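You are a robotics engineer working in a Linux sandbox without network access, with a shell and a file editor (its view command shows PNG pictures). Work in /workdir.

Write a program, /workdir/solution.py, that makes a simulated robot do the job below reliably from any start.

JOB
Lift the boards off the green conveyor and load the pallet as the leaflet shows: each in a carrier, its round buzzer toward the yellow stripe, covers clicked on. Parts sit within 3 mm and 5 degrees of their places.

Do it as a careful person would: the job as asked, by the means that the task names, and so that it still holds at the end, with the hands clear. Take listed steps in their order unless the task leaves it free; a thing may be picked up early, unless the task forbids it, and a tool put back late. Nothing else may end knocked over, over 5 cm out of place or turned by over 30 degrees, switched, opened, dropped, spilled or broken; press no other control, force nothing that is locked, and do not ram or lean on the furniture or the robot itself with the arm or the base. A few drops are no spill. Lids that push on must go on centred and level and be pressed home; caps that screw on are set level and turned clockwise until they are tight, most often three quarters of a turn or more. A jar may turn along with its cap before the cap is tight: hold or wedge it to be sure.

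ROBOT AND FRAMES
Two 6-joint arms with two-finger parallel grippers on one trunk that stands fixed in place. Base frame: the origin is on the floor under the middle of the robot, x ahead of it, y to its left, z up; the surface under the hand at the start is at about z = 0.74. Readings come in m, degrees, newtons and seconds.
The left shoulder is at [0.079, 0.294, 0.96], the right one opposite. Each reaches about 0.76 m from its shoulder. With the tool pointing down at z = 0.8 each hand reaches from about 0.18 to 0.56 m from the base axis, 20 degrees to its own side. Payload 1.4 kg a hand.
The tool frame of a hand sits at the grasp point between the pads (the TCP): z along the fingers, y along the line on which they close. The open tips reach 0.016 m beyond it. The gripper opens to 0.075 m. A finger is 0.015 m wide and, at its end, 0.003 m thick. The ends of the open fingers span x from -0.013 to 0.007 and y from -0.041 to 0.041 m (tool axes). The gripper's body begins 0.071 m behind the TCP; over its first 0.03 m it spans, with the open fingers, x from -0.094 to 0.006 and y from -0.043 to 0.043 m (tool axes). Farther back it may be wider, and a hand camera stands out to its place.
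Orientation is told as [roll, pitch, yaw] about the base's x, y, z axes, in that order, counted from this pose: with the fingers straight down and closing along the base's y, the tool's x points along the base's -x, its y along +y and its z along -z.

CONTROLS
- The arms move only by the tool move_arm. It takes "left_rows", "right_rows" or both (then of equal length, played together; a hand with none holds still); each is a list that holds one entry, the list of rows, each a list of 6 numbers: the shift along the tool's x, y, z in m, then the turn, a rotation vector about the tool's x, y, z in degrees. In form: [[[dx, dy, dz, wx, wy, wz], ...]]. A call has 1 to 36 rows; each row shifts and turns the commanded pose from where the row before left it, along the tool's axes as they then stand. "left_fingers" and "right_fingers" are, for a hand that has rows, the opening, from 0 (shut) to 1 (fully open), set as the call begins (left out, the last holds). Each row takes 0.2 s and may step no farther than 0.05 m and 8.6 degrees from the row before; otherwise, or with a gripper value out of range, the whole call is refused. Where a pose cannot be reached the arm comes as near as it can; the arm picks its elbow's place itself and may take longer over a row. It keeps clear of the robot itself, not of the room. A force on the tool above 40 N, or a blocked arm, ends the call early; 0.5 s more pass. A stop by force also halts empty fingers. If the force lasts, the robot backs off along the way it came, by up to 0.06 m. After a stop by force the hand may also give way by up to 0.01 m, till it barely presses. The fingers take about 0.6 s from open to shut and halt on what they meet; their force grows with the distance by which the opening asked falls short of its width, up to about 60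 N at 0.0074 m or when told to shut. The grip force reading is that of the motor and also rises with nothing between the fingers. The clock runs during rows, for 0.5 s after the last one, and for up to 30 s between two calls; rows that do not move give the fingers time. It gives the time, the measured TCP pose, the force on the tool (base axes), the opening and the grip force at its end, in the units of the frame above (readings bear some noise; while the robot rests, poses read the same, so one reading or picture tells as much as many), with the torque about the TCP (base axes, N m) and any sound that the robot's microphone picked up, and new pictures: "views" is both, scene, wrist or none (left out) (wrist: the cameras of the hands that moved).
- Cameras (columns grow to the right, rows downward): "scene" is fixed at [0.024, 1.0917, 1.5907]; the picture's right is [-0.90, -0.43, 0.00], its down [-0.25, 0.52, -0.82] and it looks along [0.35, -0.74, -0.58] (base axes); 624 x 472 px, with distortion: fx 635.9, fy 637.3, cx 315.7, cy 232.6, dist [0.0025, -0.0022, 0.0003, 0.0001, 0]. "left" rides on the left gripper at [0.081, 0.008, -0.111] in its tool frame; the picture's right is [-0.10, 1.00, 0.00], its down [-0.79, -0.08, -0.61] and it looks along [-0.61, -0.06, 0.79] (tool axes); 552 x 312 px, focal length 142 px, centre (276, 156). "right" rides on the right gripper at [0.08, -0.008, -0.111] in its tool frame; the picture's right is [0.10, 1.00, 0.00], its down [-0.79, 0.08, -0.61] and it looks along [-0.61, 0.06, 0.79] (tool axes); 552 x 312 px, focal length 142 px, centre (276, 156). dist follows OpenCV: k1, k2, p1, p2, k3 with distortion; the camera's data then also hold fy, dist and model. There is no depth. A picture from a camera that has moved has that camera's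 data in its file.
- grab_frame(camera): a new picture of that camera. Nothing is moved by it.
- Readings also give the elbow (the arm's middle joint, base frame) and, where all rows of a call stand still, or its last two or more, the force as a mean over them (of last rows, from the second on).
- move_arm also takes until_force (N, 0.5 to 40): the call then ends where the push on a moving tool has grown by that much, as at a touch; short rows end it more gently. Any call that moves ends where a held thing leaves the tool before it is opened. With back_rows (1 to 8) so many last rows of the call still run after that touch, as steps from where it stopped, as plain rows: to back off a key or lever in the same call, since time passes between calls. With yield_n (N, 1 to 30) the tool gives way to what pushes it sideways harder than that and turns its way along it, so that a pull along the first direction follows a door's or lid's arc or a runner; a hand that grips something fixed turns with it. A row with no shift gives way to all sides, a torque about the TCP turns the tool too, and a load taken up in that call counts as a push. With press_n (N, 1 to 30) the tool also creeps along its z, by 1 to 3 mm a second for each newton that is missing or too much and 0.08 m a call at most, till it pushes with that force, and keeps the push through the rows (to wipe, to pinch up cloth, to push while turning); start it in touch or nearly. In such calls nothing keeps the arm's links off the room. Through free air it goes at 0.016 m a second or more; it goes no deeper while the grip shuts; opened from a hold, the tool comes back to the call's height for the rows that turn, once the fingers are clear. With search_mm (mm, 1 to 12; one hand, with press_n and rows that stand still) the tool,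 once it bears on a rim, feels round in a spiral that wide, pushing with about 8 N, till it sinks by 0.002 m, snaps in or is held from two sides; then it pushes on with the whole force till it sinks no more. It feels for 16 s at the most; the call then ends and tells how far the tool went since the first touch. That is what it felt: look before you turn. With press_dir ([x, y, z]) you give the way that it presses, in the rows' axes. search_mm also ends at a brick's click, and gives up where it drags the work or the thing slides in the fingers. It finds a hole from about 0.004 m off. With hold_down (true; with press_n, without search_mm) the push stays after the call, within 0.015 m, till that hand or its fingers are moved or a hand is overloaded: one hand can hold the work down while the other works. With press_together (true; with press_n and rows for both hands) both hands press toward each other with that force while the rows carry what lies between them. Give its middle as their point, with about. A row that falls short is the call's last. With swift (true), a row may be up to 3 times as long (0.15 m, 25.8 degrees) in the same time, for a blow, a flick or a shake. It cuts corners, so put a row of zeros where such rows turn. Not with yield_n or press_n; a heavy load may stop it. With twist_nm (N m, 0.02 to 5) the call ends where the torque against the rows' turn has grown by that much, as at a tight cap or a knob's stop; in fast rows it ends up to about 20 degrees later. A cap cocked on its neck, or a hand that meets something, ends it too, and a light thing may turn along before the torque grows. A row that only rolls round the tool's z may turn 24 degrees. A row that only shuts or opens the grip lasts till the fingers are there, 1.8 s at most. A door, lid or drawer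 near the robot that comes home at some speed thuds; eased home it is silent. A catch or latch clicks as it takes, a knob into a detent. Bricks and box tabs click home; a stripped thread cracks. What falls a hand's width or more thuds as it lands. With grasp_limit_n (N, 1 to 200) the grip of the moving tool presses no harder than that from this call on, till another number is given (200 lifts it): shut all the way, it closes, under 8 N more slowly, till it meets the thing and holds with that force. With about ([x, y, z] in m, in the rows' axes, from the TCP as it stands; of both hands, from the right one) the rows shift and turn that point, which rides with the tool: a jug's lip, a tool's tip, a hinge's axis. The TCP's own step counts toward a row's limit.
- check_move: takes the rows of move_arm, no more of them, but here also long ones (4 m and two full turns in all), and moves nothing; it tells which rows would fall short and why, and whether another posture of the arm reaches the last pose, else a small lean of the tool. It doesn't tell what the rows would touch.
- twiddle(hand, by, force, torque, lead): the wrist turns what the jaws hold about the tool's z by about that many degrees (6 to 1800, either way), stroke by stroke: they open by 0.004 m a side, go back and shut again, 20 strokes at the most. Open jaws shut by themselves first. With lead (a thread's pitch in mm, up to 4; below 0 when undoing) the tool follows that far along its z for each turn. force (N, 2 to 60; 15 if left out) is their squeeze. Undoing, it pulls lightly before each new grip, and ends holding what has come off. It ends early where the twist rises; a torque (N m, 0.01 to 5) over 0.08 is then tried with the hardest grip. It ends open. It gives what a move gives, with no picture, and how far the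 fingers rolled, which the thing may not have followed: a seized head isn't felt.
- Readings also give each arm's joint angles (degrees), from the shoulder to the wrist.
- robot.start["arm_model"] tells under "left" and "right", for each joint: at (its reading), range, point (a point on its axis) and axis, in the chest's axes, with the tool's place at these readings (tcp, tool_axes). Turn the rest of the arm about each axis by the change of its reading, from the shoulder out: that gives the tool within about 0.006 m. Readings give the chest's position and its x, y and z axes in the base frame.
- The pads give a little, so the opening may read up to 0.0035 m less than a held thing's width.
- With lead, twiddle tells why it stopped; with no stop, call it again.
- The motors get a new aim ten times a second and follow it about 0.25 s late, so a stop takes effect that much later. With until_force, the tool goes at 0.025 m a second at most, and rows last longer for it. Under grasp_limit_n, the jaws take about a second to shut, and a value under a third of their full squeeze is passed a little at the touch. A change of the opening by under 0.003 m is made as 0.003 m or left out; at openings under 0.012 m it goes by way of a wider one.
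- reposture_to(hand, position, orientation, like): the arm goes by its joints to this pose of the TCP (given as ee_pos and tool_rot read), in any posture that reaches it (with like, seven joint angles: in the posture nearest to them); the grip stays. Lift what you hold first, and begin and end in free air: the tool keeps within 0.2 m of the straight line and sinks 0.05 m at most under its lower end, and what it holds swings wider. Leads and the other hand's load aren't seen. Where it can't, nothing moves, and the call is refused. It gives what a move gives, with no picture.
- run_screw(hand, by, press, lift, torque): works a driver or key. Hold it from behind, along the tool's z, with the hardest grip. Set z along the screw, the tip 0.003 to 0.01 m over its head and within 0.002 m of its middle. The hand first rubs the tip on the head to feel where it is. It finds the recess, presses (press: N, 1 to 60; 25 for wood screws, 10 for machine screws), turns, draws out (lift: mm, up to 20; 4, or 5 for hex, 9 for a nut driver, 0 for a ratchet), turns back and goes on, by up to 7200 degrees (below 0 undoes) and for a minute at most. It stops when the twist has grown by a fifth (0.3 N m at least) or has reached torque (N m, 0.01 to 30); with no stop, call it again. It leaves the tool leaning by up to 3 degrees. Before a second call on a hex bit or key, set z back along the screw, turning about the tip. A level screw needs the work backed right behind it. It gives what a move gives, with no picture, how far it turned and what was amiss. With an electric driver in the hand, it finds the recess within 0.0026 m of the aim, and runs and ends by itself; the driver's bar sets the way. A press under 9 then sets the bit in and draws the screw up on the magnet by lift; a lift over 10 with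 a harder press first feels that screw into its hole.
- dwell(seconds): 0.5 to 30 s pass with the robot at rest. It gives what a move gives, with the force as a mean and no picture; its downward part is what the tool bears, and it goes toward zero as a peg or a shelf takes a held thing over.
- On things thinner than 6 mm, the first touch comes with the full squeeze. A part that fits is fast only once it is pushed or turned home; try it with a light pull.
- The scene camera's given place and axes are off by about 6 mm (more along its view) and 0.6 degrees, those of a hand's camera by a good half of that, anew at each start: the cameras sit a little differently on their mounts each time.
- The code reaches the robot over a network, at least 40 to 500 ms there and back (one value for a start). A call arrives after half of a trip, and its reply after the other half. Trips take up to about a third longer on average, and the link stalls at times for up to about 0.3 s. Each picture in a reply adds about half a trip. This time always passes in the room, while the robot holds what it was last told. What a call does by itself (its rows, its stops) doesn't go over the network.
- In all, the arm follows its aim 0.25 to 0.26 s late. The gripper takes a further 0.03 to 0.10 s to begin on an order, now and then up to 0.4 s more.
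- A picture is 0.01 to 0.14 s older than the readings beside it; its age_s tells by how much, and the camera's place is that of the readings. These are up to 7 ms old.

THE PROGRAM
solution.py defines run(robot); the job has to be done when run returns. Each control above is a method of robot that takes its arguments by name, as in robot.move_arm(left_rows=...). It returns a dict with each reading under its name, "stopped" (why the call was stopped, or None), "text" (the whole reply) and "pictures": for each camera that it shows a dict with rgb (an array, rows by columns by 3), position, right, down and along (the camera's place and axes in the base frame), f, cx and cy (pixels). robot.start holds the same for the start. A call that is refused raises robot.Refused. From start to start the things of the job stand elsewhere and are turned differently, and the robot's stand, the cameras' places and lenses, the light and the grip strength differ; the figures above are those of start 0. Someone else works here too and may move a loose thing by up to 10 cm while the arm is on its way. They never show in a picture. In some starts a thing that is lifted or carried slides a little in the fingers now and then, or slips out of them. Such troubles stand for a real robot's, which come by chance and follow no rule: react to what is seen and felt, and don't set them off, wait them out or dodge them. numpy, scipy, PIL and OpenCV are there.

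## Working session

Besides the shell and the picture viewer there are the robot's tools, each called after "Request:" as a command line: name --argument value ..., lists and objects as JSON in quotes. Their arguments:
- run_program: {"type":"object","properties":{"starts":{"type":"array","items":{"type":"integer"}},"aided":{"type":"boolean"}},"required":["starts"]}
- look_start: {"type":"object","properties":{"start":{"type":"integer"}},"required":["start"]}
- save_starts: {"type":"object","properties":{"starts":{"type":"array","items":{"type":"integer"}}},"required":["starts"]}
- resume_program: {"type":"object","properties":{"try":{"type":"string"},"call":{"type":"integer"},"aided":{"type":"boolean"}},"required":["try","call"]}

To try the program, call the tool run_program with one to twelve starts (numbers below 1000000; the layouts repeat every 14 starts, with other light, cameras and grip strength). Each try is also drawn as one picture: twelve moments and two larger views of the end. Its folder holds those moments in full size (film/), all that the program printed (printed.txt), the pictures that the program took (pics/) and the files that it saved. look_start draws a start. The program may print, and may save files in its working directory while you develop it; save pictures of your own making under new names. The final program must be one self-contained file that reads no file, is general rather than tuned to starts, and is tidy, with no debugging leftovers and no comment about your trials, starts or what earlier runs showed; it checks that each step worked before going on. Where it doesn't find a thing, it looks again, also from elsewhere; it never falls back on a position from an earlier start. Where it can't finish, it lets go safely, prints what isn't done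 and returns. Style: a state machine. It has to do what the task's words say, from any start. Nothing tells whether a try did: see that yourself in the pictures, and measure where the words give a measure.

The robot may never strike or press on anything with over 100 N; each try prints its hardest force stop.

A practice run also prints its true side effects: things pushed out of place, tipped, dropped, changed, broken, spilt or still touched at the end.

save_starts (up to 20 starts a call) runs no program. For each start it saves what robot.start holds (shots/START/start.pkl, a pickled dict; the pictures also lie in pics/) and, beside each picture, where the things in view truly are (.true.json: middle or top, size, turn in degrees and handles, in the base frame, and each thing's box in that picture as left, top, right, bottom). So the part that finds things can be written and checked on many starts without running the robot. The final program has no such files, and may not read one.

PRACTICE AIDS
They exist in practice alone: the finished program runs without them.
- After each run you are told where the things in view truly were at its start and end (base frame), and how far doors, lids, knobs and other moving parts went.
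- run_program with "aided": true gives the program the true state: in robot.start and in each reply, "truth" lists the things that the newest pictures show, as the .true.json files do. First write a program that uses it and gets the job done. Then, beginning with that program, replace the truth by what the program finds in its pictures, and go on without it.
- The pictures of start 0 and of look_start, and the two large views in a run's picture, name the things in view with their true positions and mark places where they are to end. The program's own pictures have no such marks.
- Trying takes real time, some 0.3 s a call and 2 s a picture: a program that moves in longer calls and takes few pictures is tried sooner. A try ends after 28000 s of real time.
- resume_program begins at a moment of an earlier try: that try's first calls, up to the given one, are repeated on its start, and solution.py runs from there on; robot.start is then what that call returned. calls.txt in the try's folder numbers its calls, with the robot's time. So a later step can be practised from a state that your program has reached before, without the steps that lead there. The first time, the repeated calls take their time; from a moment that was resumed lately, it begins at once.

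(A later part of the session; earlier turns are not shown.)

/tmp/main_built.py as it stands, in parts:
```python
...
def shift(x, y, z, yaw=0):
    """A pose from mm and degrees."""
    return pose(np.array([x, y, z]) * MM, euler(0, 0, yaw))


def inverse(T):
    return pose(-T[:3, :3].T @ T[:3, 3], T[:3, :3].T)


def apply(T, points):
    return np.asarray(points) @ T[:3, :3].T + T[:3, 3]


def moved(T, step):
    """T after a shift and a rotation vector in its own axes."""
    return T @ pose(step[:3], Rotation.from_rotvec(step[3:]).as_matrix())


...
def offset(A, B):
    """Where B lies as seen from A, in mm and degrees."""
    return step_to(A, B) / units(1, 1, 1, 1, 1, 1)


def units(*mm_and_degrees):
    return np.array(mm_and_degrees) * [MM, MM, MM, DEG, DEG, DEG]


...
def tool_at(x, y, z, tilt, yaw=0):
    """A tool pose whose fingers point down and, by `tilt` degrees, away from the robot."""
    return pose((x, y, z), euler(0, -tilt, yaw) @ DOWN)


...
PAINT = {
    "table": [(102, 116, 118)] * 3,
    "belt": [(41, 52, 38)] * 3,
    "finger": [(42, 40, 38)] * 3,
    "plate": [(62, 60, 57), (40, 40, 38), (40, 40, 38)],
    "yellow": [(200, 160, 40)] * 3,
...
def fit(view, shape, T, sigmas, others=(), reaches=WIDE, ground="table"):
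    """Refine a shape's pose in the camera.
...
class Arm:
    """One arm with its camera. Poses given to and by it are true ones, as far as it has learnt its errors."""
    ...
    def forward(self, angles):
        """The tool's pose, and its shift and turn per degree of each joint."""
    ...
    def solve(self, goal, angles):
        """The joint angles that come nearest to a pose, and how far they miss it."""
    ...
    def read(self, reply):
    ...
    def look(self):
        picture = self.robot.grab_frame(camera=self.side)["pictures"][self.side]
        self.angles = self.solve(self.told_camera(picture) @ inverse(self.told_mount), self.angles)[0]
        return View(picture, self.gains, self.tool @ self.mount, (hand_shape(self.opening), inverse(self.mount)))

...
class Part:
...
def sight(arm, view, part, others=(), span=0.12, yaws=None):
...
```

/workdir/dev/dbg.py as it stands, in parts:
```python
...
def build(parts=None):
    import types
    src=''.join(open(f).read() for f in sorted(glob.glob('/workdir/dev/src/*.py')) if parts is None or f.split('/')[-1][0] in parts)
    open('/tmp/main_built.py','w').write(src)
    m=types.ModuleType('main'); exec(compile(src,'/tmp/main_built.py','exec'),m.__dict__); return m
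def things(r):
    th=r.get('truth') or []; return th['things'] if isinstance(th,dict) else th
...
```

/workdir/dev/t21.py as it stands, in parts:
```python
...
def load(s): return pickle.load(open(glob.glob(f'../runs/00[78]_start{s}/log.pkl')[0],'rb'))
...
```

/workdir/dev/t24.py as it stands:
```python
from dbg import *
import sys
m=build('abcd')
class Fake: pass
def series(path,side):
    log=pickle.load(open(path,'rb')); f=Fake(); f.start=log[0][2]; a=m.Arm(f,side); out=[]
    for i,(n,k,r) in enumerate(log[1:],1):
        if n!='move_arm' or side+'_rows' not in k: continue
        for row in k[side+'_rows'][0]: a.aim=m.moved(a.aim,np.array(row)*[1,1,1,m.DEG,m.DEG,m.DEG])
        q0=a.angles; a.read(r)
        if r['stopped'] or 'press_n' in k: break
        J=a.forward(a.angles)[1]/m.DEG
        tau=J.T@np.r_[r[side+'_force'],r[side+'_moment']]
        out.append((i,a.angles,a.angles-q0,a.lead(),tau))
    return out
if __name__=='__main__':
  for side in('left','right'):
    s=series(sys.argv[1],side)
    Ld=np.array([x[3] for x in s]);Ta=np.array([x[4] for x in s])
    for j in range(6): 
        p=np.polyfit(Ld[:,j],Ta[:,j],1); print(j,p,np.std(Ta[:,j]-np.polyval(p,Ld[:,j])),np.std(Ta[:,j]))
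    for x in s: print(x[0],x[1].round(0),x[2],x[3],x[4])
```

```bash
cd /workdir/dev; cat > t25.py <<'E'
from t24 import *
log=pickle.load(open('../runs/014_start0/log.pkl','rb')); f=Fake(); f.start=log[0][2]; a=m.Arm(f,'left'); S={}
for i,(n,k,r) in enumerate(log[1:],1):
    if n!='move_arm' or 'left_rows' not in k: continue
    for row in k['left_rows'][0]: a.aim=m.moved(a.aim,np.array(row)*[1,1,1,m.DEG,m.DEG,m.DEG])
    a.read(r); J=a.forward(a.angles)[1]/m.DEG
    S[i]=(a.aim,a.reading,a.angles,J.T@np.r_[r['left_force'],r['left_moment']])
    if i>90: print(i,m.offset(a.aim,a.reading),r['left_force'],r['left_moment'],S[i][3],a.angles)
aim,rd,q,tau=S[108]
d=a.reading[:3,:3].T@[0,0,-1]
for depth in (30,40,50,60):
    A=m.shift(0,0,-depth)@aim; ld=a.solve(A,q)[0]-q; print(depth,ld,tau/ld)
aim,rd,q,tau=S[111]
for depth in (30,40,50,60):
    A=m.shift(0,0,-depth)@aim; ld=a.solve(A,q)[0]-q; print(depth,ld)
print(log[104][2]['text'])
E
python t25.py
```

```text
92 [-5.59 -1.94 -9.2   0.9  -0.68 -0.56] [-1.9, 2.0, 0.5] [-0.03, -0.04, 0.0] [-0.19  0.13  0.7   0.59  0.07 -0.08] [ 40.32  49.11  74.46  38.1  104.95  37.89]
94 [-1.7   3.19 -7.75 -0.46 -0.55 -0.54] [-2.6, 2.0, 1.6] [-0.01, -0.03, 0.04] [-0.02 -0.3   0.59  0.69  0.04 -0.05] [ 40.28  49.19  74.27  38.21 104.79  37.86]
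96 [-2.44  2.   -6.89 -0.18 -0.85 -0.35] [-3.0, 1.8, 5.1] [0.18, 0.02, 0.08] [ 0.15 -1.8  -0.18  0.73  0.15 -0.08] [ 40.32  49.24  74.38  37.65 104.77  37.6 ]
98 [-2.35  1.71 -6.16 -0.16 -0.95 -0.08] [-3.2, 0.9, 9.9] [0.25, -0.04, 0.08] [ 0.57 -4.18 -1.68  0.41  0.17 -0.06] [ 40.37  49.33  74.39  37.45 104.83  37.35]
100 [-1.99  1.11 -5.55 -0.14 -1.15  0.2 ] [-4.5, 3.4, 14.1] [0.22, 0.1, 0.09] [-0.02 -5.71 -1.92  0.93  0.33 -0.15] [ 40.49  49.35  74.56  37.12 104.97  37.15]
102 [-2.17  1.32 -4.94 -0.24 -1.25  0.2 ] [-7.0, 2.9, 20.4] [0.17, 0.17, 0.19] [ 0.86 -8.49 -3.16  1.04  0.07 -0.02] [ 40.49  49.42  74.56  37.02 105.11  37.14]
104 [-1.03  1.32 -3.79 -0.4  -1.35  0.28] [-7.3, 4.8, 24.0] [0.3, 0.38, 0.21] [ 0.19 -9.73 -3.43  1.47  0.33 -0.14] [ 40.61  49.49  74.81  36.76 105.34  37.17]
106 [-0.89  1.13 -3.19 -0.36 -1.55  0.38] [-10.1, 6.5, 30.1] [0.13, 0.36, 0.26] [  0.35 -12.29  -4.21   1.82   0.29  -0.1 ] [ 40.66  49.44  75.09  36.35 105.44  37.08]
108 [-0.98  1.13 -3.16 -0.36 -1.55  0.38] [-10.4, 6.1, 30.2] [0.06, 0.35, 0.2] [  0.66 -12.4   -4.3    1.76   0.14  -0.11] [ 40.65  49.46  75.06  36.36 105.44  37.07]
110 [-0.82 -8.37 -2.2   0.39 -3.14  0.94] [-10.8, 4.5, 28.6] [0.45, 0.09, 0.26] [  1.45 -11.85  -4.21   1.5    0.35  -0.14] [ 41.69  49.61  75.37  34.37 106.15  37.05]
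111 [38.82  6.29 63.76 -1.2  -0.63  0.91] [-0.3, 1.0, 3.1] [0.12, -0.04, 0.0] [-0.3  -1.32 -0.56  0.08  0.27 -0.1 ] [ 42.01  47.94  78.31  31.38 107.13  37.09]
113 [44.69  7.72 67.74 -0.76  0.14  0.66] [0.3, 0.5, 1.8] [0.06, -0.02, 0.03] [-0.32 -0.84 -0.47 -0.07  0.2  -0.02] [ 42.07  46.53  81.28  28.16 107.21  37.15]
114 [ 9.34 -0.88 82.95  0.59  1.36 -0.13] [0.3, -0.4, -1.3] [-0.01, 0.0, 0.03] [ 0.06  0.24  0.14 -0.13 -0.08  0.05] [ -6.4    4.72 122.94  54.94  88.91  -4.71]
30 [-0.39  4.19  0.01 -3.25 -1.35  0.26] [  -1.69   -2.96 -325.9    -0.54   -0.1    -0.41]
40 [-0.39  5.27  0.45 -4.77 -1.35  0.26] [-1.69 -2.35 -9.53 -0.37 -0.1  -0.41]
50 [-0.39  6.39  0.79 -6.23 -1.35  0.26] [-1.69 -1.94 -5.43 -0.28 -0.1  -0.41]
60 [-0.39  7.57  1.04 -7.65 -1.35  0.26] [-1.69 -1.64 -4.15 -0.23 -0.1  -0.41]
30 [-0.62 -2.39 -6.41  8.39 -1.58  0.24]
40 [-0.62 -1.74 -5.2   6.54 -1.58  0.24]
50 [-0.62 -1.03 -4.1   4.73 -1.58  0.24]
60 [-0.62 -0.26 -3.12  2.97 -1.58  0.24]
time_s: 192.2
left_ee_pos: [0.4532, -0.0128, 0.8032]
left_tool_rot: [0.2, -24.2, -0.9]
left_force: [-7.3, 4.8, 24.0]
left_mean force: [-6.86, 3.93, 23.02]
left_moment: [0.3, 0.38, 0.21]
left_gripper_width: 0.013
left_grasp_force: 59.7
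left_joint angles: [40.6, 49.4, 0.0, 74.9, 36.7, 105.3, 37.1]
left_elbow: [0.227, 0.1561, 1.132]
right_ee_pos: [0.3154, -0.332, 0.9532]
right_tool_rot: [-0.5, -5.6, -2.1]
right_force: [0.0, -0.6, 0.2]
right_mean force: [0.61, 0.07, -0.13]
right_moment: [0.01, -0.01, -0.01]
right_gripper_width: 0.0751
right_grasp_force: 0.1
right_joint angles: [-6.4, 1.5, 0.0, 108.5, 64.4, 90.1, -4.3]
right_elbow: [0.0872, -0.303, 1.2241]
left joints allow a turn about the tool's z of: [160.0, -80.0]
chest position: [-0.0005, 0.0002, 0.9599]
chest axes: [[1.0, 0.0, 0.0006], [0.0, 1.0, -0.0001], [-0.0006, 0.0001, 1.0]]
heard: snap
```

```bash
cd /workdir/dev; cat > t26.py <<'E'
from dbg import *
m=build('abcde'); m.P=lambda *a:None
class Fake: pass
out={}
for path in sorted(glob.glob('../runs/00[78]_*/log.pkl'))+['../runs/012_start0/log.pkl']:
    log=pickle.load(open(path,'rb')); f=Fake(); f.start=log[0][2]
    arms={s:m.Arm(f,s) for s in('left','right')}; pal={s:m.Part('pallet',None,m.shift(430,0,740)) for s in arms}
    for i,(n,k,r) in enumerate(log[1:],1):
        if n=='move_arm':
            for s,a in arms.items(): a.read(r)
        if n=='grab_frame':
            a=arms[k['camera']]; f.grab_frame=lambda camera:r; v=a.look()
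            if not a.calibrated:
                a.gains=np.array(m.PAINT['table'][0])/np.median(v.rgb[70:125,170:380],(0,1)); v.rgb*=a.gains
                T,q=m.fit(v,*v.hand,m.units(3.5,3.5,3.5,.3,.3,.3),reaches=(10,8)+m.WIDE); a.mount=m.inverse(T); a.calibrated=True; continue
            t=[t for t in things(r) if 'pallet' in t['name']]
            if not t or abs(a.tool[1,3])>.2: continue
            s=m.sight(a,v,pal[a.side])
            if s is None: continue
            Tp=m.shift(t[0]['centre'][0]*1e3,t[0]['centre'][1]*1e3,740,t[0]['yaw']+90)
            tool=Tp@m.inverse(pal[a.side].sightings[a.side][1])@m.inverse(a.mount)
            out.setdefault((path,a.side),[]).append((a.angles,tool,a.forward(a.angles)[0]))
    for s in arms:
        E=np.array([m.offset(x[2],x[1]) for x in out.get((path,s),[])])
        if len(E): print(path[8:19],s[0],len(E),E.mean(0),E.std(0),arms[s].errors)
pickle.dump(out,open('toolobs.pkl','wb'))
E
time python t26.py
```

```text
007_start0/ l 2 [ 1.68 -7.81 -7.23  1.01 -3.89  0.4 ] [0.95 0.62 2.45 0.18 0.14 0.09] [-0.01 -0.12 -0.51 -2.93  1.8  -0.19]
007_start0/ r 2 [  0.15 -14.56  10.     2.84   4.22  -2.8 ] [3.81 2.54 2.02 0.4  0.17 0.57] [-0.04  0.61  0.3   4.65  0.35 -0.17]
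007_start1/ l 1 [-0.24 -3.06 -1.47 -0.54 -2.21 -0.29] [0. 0. 0. 0. 0. 0.] [ 0.   -0.1  -0.14 -1.21  1.71 -0.2 ]
007_start1/ r 1 [ 0.29 -2.28  1.31  0.45  0.01  0.34] [0. 0. 0. 0. 0. 0.] [ 0.    0.13  0.08  0.01  0.26 -0.07]
007_start2/ l 1 [-3.71  9.34  3.21 -2.8   1.63  0.42] [0. 0. 0. 0. 0. 0.] [ 0.    0.06  0.2   2.58  0.99 -0.9 ]
007_start2/ r 1 [ 2.34  3.66 -1.32 -2.23 -0.95  2.03] [0. 0. 0. 0. 0. 0.] [ 0.    0.   -0.13 -2.09 -1.34  0.88]
007_start3/ l 1 [ 0.76 -3.16 -1.88  0.67 -2.04  0.82] [0. 0. 0. 0. 0. 0.] [ 0.   -0.1  -0.15 -1.55  0.97  0.09]
007_start3/ r 1 [-1.31 -4.57  1.82  0.77  0.51 -2.61] [0. 0. 0. 0. 0. 0.] [ 0.    0.08  0.11  1.02  0.64 -0.43]
007_start4/ l 1 [-0.55  2.73  0.96  0.42  0.58 -6.84] [0. 0. 0. 0. 0. 0.] [ 0.    0.09  0.01 -0.77 -1.91  0.74]
007_start4/ r 1 [-4.06 -8.53  3.82  3.03  1.23 -2.69] [0. 0. 0. 0. 0. 0.] [ 0.    0.09  0.22  2.72  1.75 -1.16]
007_start5/ l 2 [-0.89 -0.26 -0.33 -1.18 -1.05 -0.84] [0.95 1.15 0.51 0.04 0.12 0.13] [-0.02  0.05 -0.12  0.15  1.92  1.86]
007_start5/ r 2 [ 0.88 -6.12  3.48  1.86  1.64  1.05] [2.05 2.05 0.53 0.16 0.07 0.28] [-0.03  0.19  0.15  2.4   0.96  2.75]
007_start6/ l 1 [-15.29  49.5   -1.75  -0.67  -1.98   1.82] [0. 0. 0. 0. 0. 0.] [ 0.   -0.56 -0.34 -0.01  2.   -0.59]
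007_start6/ r 1 [-13.48  55.2    2.46   0.34   0.97   2.72] [0. 0. 0. 0. 0. 0.] [ 0.   -0.13 -0.03  0.7  -0.86  0.07]
008_start10 l 1 [ 6.02 36.92 -9.09  3.84 -0.23 -0.69] [0. 0. 0. 0. 0. 0.] [ 0.   -0.7  -0.51 -1.23 -2.68  1.03]
008_start10 r 2 [ 2.96 30.45 -2.42  0.31  0.15 -0.84] [ 4.36 27.57  2.74  0.2   0.12  0.2 ] [ 0.   -0.15 -0.16  0.81  0.45 -0.06]
008_start11 l 2 [-0.62 -0.13  1.04 -1.3  -0.58  2.88] [0.73 1.72 0.06 0.1  0.29 0.2 ] [-0.01  0.13 -0.07  0.6   1.86 -1.35]
008_start11 r 2 [-3.84 29.57  0.92 -0.07  0.42 -3.28] [ 3.1  27.84  0.16  0.17  0.22  0.16] [ 0.   -0.03 -0.01  0.37 -0.32 -3.33]
008_start12 l 2 [ 1.22  2.17  2.2  -0.67  0.4  -0.06] [0.63 1.45 0.19 0.18 0.23 0.25] [-0.01  0.22  0.05  0.76  0.68  1.36]
008_start12 r 2 [ 1.6  -0.45  0.23  0.39 -0.37  1.31] [0.8  1.31 0.56 0.03 0.12 0.2 ] [-0.02  0.15 -0.03  0.04  0.82  2.13]
008_start13 l 1 [-0.17  0.11 -0.02  1.49 -0.13 -2.49] [0. 0. 0. 0. 0. 0.] [ 0.    0.03 -0.06 -1.23 -1.41  0.7 ]
008_start13 r 1 [-1.77 -2.93  0.54  0.27 -0.23 -2.52] [0. 0. 0. 0. 0. 0.] [ 0.   -0.01  0.02  0.34  0.77 -0.3 ]
008_start7/ l 2 [ 1.26 -1.54 -0.42  0.8  -0.09 -0.71] [0.14 0.73 0.02 0.09 0.23 0.17] [-0.    0.09 -0.12 -0.33 -0.39  1.17]
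008_start7/ r 1 [ 4.04  5.75 -1.2  -2.96 -2.    2.09] [0. 0. 0. 0. 0. 0.] [ 0.    0.09 -0.15 -3.36 -1.18  1.17]
008_start8/ l 2 [ 0.15  4.25  2.48 -1.79  0.53  2.07] [1.39 1.61 0.27 0.25 0.27 0.25] [-0.01  0.19  0.01  1.66  1.61 -0.31]
008_start8/ r 2 [ 0.9   4.69 -3.39 -0.45 -2.29 -0.67] [0.09 0.92 1.34 0.07 0.2  0.03] [-0.01  0.05 -0.35 -1.59  1.33 -0.07]
008_start9/ l 2 [-0.2   6.1   1.75 -1.65  1.06  0.97] [1.75 1.08 0.55 0.15 0.12 0.26] [-0.02  0.1  -0.06  1.99  0.99  0.14]
008_start9/ r 2 [ 3.84  5.68 -4.03 -3.75 -0.53  2.97] [0.59 0.41 0.79 0.12 0.03 0.01] [-0.    0.08 -0.41 -2.09 -2.47  3.15]
012_start0/ l 16 [ 2.53 -7.77 -5.45  0.83 -4.11  0.59] [1.62 1.63 2.96 0.68 0.21 0.31] [-0.03  0.07 -0.6  -3.37  1.74 -1.31]
012_start0/ r 8 [ -2.7  -16.13   6.63   3.19   4.16  -1.99] [1.4  1.96 3.51 0.95 0.52 0.57] [ 0.03  0.74  0.31  4.45  0.16 -2.22]
real	0m31.909s
user	0m33.333s
sys	0m0.108s
```

```bash
cd /workdir/dev; cat > t27.py <<'E'
from dbg import *
from scipy.optimize import least_squares
m=build('abcde')
class Fake: pass
out=pickle.load(open('toolobs.pkl','rb'))
for (path,side),obs in out.items():
    f=Fake(); f.start=pickle.load(open(path,'rb'))[0][2]; a=m.Arm(f,side)
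    def res(e): return np.concatenate([m.offset(a.forward(q+e)[0],T)/[1,1,1,.3,.3,.3] for q,T,_ in obs]+[e/10])
    r=least_squares(res,np.zeros(6)); print(path[8:19],side[0],len(obs),r.x,np.sqrt((r.fun[:-6].reshape(-1,6)**2).mean(0)))
print(m.apply(m.inverse(a.zero_pose),a.pivots)*1e3, a.axes@a.zero_pose[:3,:3])
E
python t27.py
```

```text
007_start0/ l 2 [ 1.71 -3.8   5.67 -5.25  1.97  0.33] [1.26 1.01 0.42 0.41 0.5  0.73]
007_start0/ r 2 [-1.48  5.12 -7.22  6.87 -0.22 -3.1 ] [0.83 4.27 1.05 0.98 0.62 0.74]
007_start1/ l 1 [ 1.   -1.08  1.52 -1.66  2.01  1.03] [0.01 0.01 0.   0.01 0.02 0.  ]
007_start1/ r 1 [-0.13 -0.13  0.49 -0.1   0.32  0.25] [0. 0. 0. 0. 0. 0.]
007_start2/ l 1 [-0.84  3.03 -4.6   4.46  1.07 -0.74] [0.04 0.03 0.02 0.04 0.05 0.01]
007_start2/ r 1 [ 0.01 -2.69  4.35 -3.8  -1.14  1.72] [0.03 0.02 0.01 0.04 0.04 0.01]
007_start3/ l 1 [ 0.78 -1.89  2.82 -2.83  0.88 -0.39] [0.02 0.01 0.01 0.02 0.03 0.  ]
007_start3/ r 1 [-0.29  0.92 -1.22  1.12  0.26 -2.75] [0.01 0.   0.   0.01 0.01 0.01]
007_start4/ l 1 [-1.12 -1.15  2.04 -0.9  -0.92  5.75] [0.01 0.01 0.   0.01 0.01 0.02]
007_start4/ r 1 [-0.44  3.38 -5.06  4.43  1.61 -2.62] [0.04 0.03 0.02 0.04 0.06 0.01]
007_start5/ l 2 [ 0.5  -0.01 -0.   -0.03  1.76  1.28] [0.84 0.88 0.19 0.21 0.09 0.54]
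007_start5/ r 2 [-0.5   1.86 -2.62  3.08  0.51  1.1 ] [0.83 2.59 0.57 0.35 0.26 0.4 ]
007_start6/ l 1 [-5.55 -6.22  8.71 -4.65  0.5  -7.53] [0.05 0.05 0.02 0.06 0.07 0.01]
007_start6/ r 1 [  3.66  19.21 -34.28  16.29   0.28   6.5 ] [0.61 0.59 0.25 0.79 0.75 0.12]
008_start10 l 1 [ -4.53 -10.26  14.47  -7.2   -3.99  -4.08] [0.07 0.06 0.03 0.1  0.1  0.  ]
008_start10 r 2 [  2.71   8.95 -16.43   9.02   0.44   2.03] [ 7.67 27.61  0.65  0.72  2.57  0.78]
008_start11 l 2 [ 0.68  1.04 -1.53  0.89  1.65 -2.16] [0.2  1.5  0.05 0.22 0.64 0.72]
008_start11 r 2 [  2.18  13.09 -23.83  12.49   0.03  -0.88] [ 4.17 26.54  3.52  1.91  3.16  0.53]
008_start12 l 2 [-0.06  0.38 -0.15  0.5   0.34  0.16] [0.23 1.49 0.06 0.54 0.65 0.68]
008_start12 r 2 [ 0.18 -0.67  1.37 -0.69  0.62  1.47] [0.91 1.02 0.12 0.18 0.3  0.7 ]
008_start13 l 1 [-0.61 -1.58  2.63 -2.18 -1.2   1.72] [0.02 0.01 0.01 0.02 0.02 0.01]
008_start13 r 1 [-0.11  0.19 -0.28  0.05  0.33 -2.63] [0.   0.   0.   0.   0.   0.01]
008_start7/ l 2 [ 0.   -0.78  1.39 -1.1  -0.58  0.6 ] [0.25 0.55 0.38 0.36 0.92 0.67]
008_start7/ r 1 [ 0.41 -4.03  6.71 -6.05 -0.95  1.96] [0.04 0.03 0.02 0.05 0.06 0.01]
008_start8/ l 2 [ 0.12  1.55 -2.19  2.14  1.28 -1.62] [0.37 1.77 0.34 0.65 0.57 0.57]
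008_start8/ r 2 [ 1.06 -2.03  3.18 -3.03  1.29 -0.15] [1.04 0.07 0.26 0.22 0.62 0.67]
008_start9/ l 2 [-0.32  1.6  -2.56  2.75  0.72 -0.86] [0.73 1.53 0.36 0.4  0.19 0.46]
008_start9/ r 2 [-0.22 -3.7   6.01 -4.89 -2.81  2.24] [1.4  0.27 0.77 0.68 0.84 0.49]
012_start0/ l 16 [ 1.73 -3.51  5.84 -5.78  2.15  0.31] [1.87 2.96 1.13 0.87 1.08 0.54]
012_start0/ r 8 [-1.6   5.24 -8.02  7.97  0.08 -3.11] [1.   1.42 2.04 0.72 0.34 0.3 ]
[[ 215.99  133.96   45.42]
 [ 198.95  124.92    4.16]
 [ 180.75  112.86 -258.97]
 [ -43.77   -0.61 -240.25]
 [ -79.26  -17.86 -166.26]
 [ -44.01    0.   -130.93]] [[ 0.02 -0.   -1.  ]
 [-0.45  0.89 -0.01]
 [-0.45  0.89 -0.01]
 [-0.45  0.89 -0.01]
 [ 0.89  0.45  0.  ]
 [-0.    0.    1.  ]]
```

```bash
cd /workdir/dev; cat > t28.py <<'E'
from dbg import *
from scipy.optimize import least_squares
m=build('abcde')
class Fake: pass
out=pickle.load(open('toolobs.pkl','rb')); X={'left':[],'right':[]}
for (path,side),obs in out.items():
    if any(k in path for k in('start6','start10')) or ('start11' in path and side=='right'): continue
    f=Fake(); f.start=pickle.load(open(path,'rb'))[0][2]; a=m.Arm(f,side)
    def res(e): return np.concatenate([m.offset(m.shift(*e[6:])@a.forward(q+e[:6])[0],T)/[1,1,1,.3,.3,.3] for q,T,_ in obs]+[e/[.3,.3,.3,4,4,4,30,30,30]])
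    r=least_squares(res,np.zeros(9)); e=r.x
    print(path[8:19],side[0],len(obs),e,np.sqrt((r.fun[:-9].reshape(-1,6)**2).mean(0)),'start-pose shift',(a.forward(a.zero+e[:6])[0]-a.zero_pose)[:3,3]*1e3)
    X[side].append(e)
for s in X:
    e=np.array(X[s]); B=np.linalg.lstsq(e[:,3:6],e[:,6:],rcond=None)[0]; print(s,B.T,(e[:,6:]-e[:,3:6]@B).std(0),e[:,6:].std(0))
    f.start=pickle.load(open(path,'rb'))[0][2]; a=m.Arm(f,s); print(a.forward(a.solve(m.tool_at(.4,a.sign*.294,.8,0),a.zero)[0])[1][:3,3:]*1e3)
E
python t28.py
```

```text
007_start0/ l 2 [  0.22  -0.06  -0.02  -3.73   1.43  -1.1  -18.24  -1.1    1.89] [0.55 1.21 0.19 0.26 0.52 0.53] start-pose shift [15.91 -1.49 -2.06]
007_start0/ r 2 [ 0.26  0.01  0.03  5.31  0.06 -1.33 22.98 -1.65 -6.6 ] [1.2  1.59 0.32 0.17 0.16 0.87] start-pose shift [-19.12   9.87   4.94]
007_start1/ l 1 [ 0.01 -0.01 -0.01 -1.39  1.79  0.04 -8.02 -3.35  0.87] [0.01 0.   0.   0.01 0.05 0.  ] start-pose shift [1.49 7.62 0.24]
007_start1/ r 1 [-0.    0.    0.    0.29  0.35  0.38  0.34 -1.   -1.24] [0.   0.   0.   0.01 0.   0.01] start-pose shift [-1.54 -0.02  0.34]
007_start2/ l 1 [-0.01  0.02  0.02  3.    1.18  0.09 12.15 -1.41 -1.56] [0.01 0.   0.   0.06 0.05 0.  ] start-pose shift [-9.16  9.22  1.7 ]
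007_start2/ r 1 [-0.01 -0.02 -0.01 -2.12 -1.14  1.69 -7.61 -5.9  -0.25] [0.01 0.01 0.   0.05 0.02 0.03] start-pose shift [ 9.48 -0.08 -1.63]
007_start3/ l 1 [ 0.01 -0.01 -0.01 -2.01  0.7  -1.15 -9.15 -0.17  0.8 ] [0.01 0.   0.   0.02 0.05 0.02] start-pose shift [ 5.37  7.75 -0.6 ]
007_start3/ r 1 [ 0.01  0.01  0.01  0.86  0.31 -2.44  4.05  0.26 -1.21] [0.   0.   0.   0.01 0.01 0.05] start-pose shift [-3.57 -0.89  0.74]
007_start4/ l 1 [-0.04 -0.    0.    0.14 -0.7   6.78  2.02  8.87 -0.83] [0.   0.01 0.   0.   0.03 0.13] start-pose shift [-1.06 -6.55  0.45]
007_start4/ r 1 [ 0.    0.02  0.02  2.8   1.67 -2.17 11.15  4.51 -2.18] [0.01 0.   0.   0.06 0.03 0.04] start-pose shift [-12.53  -0.18   2.94]
007_start5/ l 2 [ 0.2  -0.03 -0.   -0.07  1.63  0.99 -1.33 -1.83 -0.17] [0.86 1.13 0.23 0.29 0.17 0.5 ] start-pose shift [-1.98  2.53  0.89]
007_start5/ r 2 [ 0.22 -0.02  0.01  2.58  0.63  1.84  9.29 -1.04 -2.35] [1.02 1.45 0.33 0.05 0.12 0.46] start-pose shift [-9.75  5.83  2.41]
008_start11 l 2 [ 0.28 -0.02  0.02  0.38  1.48 -2.52  1.16 -4.61 -1.07] [0.31 1.58 0.16 0.36 0.69 0.66] start-pose shift [-0.92  5.2   0.22]
008_start12 l 2 [ 0.2  -0.02  0.02  0.83  0.37  0.43  2.93  0.87 -2.13] [0.14 1.17 0.08 0.41 0.65 0.71] start-pose shift [-3.13  1.54  0.47]
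008_start12 r 2 [ 0.18 -0.03 -0.    0.04  0.59  1.47 -1.41 -1.32 -1.27] [0.73 1.19 0.23 0.11 0.32 0.7 ] start-pose shift [ 0.18  0.39 -0.05]
008_start13 l 1 [-0.01 -0.01 -0.01 -1.04 -1.07  2.3  -1.43  7.01 -0.36] [0.   0.01 0.   0.03 0.   0.04] start-pose shift [ 5.34 -1.2  -1.02]
008_start13 r 1 [ 0.01  0.   -0.   -0.02  0.35 -2.5   1.15 -0.34 -0.1 ] [0.   0.   0.   0.   0.01 0.05] start-pose shift [ 0.66 -2.67 -0.18]
008_start7/ l 2 [ 0.12 -0.01  0.   -0.46 -0.57  0.71 -1.32  2.32 -0.39] [0.08 0.64 0.26 0.29 0.92 0.69] start-pose shift [ 2.9  -1.04 -0.5 ]
008_start7/ r 1 [ -0.    -0.02  -0.02  -3.39  -1.05   1.55 -13.57  -6.95  -1.52] [0.01 0.01 0.   0.06 0.05 0.03] start-pose shift [14.11 -2.91 -2.06]
008_start8/ l 2 [ 0.25 -0.02  0.01  1.6   1.26 -1.46  5.33 -2.18 -1.86] [0.54 1.25 0.15 0.56 0.56 0.57] start-pose shift [-5.78  5.38  1.15]
008_start8/ r 2 [ 0.21 -0.04 -0.01 -2.06  0.99 -0.96 -9.75  1.1   0.45] [0.62 1.2  0.12 0.25 0.67 0.56] start-pose shift [ 6.88 -6.51 -0.73]
008_start9/ l 2 [ 0.13  0.    0.    1.93  0.8  -0.4   6.72 -0.05 -0.59] [1.03 0.74 0.19 0.19 0.15 0.5 ] start-pose shift [-7.56  3.62  1.47]
008_start9/ r 2 [ 0.1  -0.02 -0.02 -2.57 -2.69  2.54 -8.67 -9.86  0.29] [0.58 0.43 0.25 0.52 0.75 0.56] start-pose shift [13.52  4.7  -2.18]
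012_start0/ l 16 [  0.08   0.07  -0.04  -4.02   1.68  -1.32 -20.26  -2.     2.35] [0.81 0.57 0.45 0.46 0.66 0.5 ] start-pose shift [17.66 -0.26 -2.82]
012_start0/ r 8 [-0.04  0.14  0.12  5.17  0.25 -1.58 21.95 -0.64 -5.07] [0.55 0.69 1.12 0.32 0.3  0.3 ] start-pose shift [-19.87   8.12   4.06]
left [[ 4.38 -1.09  0.13]
 [-0.27 -1.19  1.18]
 [-0.56 -0.16 -0.11]] [0.71 1.12 0.61] [9.05 3.73 1.32]
[[-4.19  0.05 -0.  ]
 [ 0.07  2.9  -0.77]
 [ 0.77 -0.01 -0.  ]]
right [[ 4.2  -1.29 -0.48]
 [-0.15  2.96 -0.46]
 [-0.87  0.59 -0.09]] [0.32 0.71 0.94] [11.47  3.71  2.04]
[[-4.19  0.04 -0.  ]
 [-0.06 -2.9   0.77]
 [ 0.77 -0.01  0.  ]]
```

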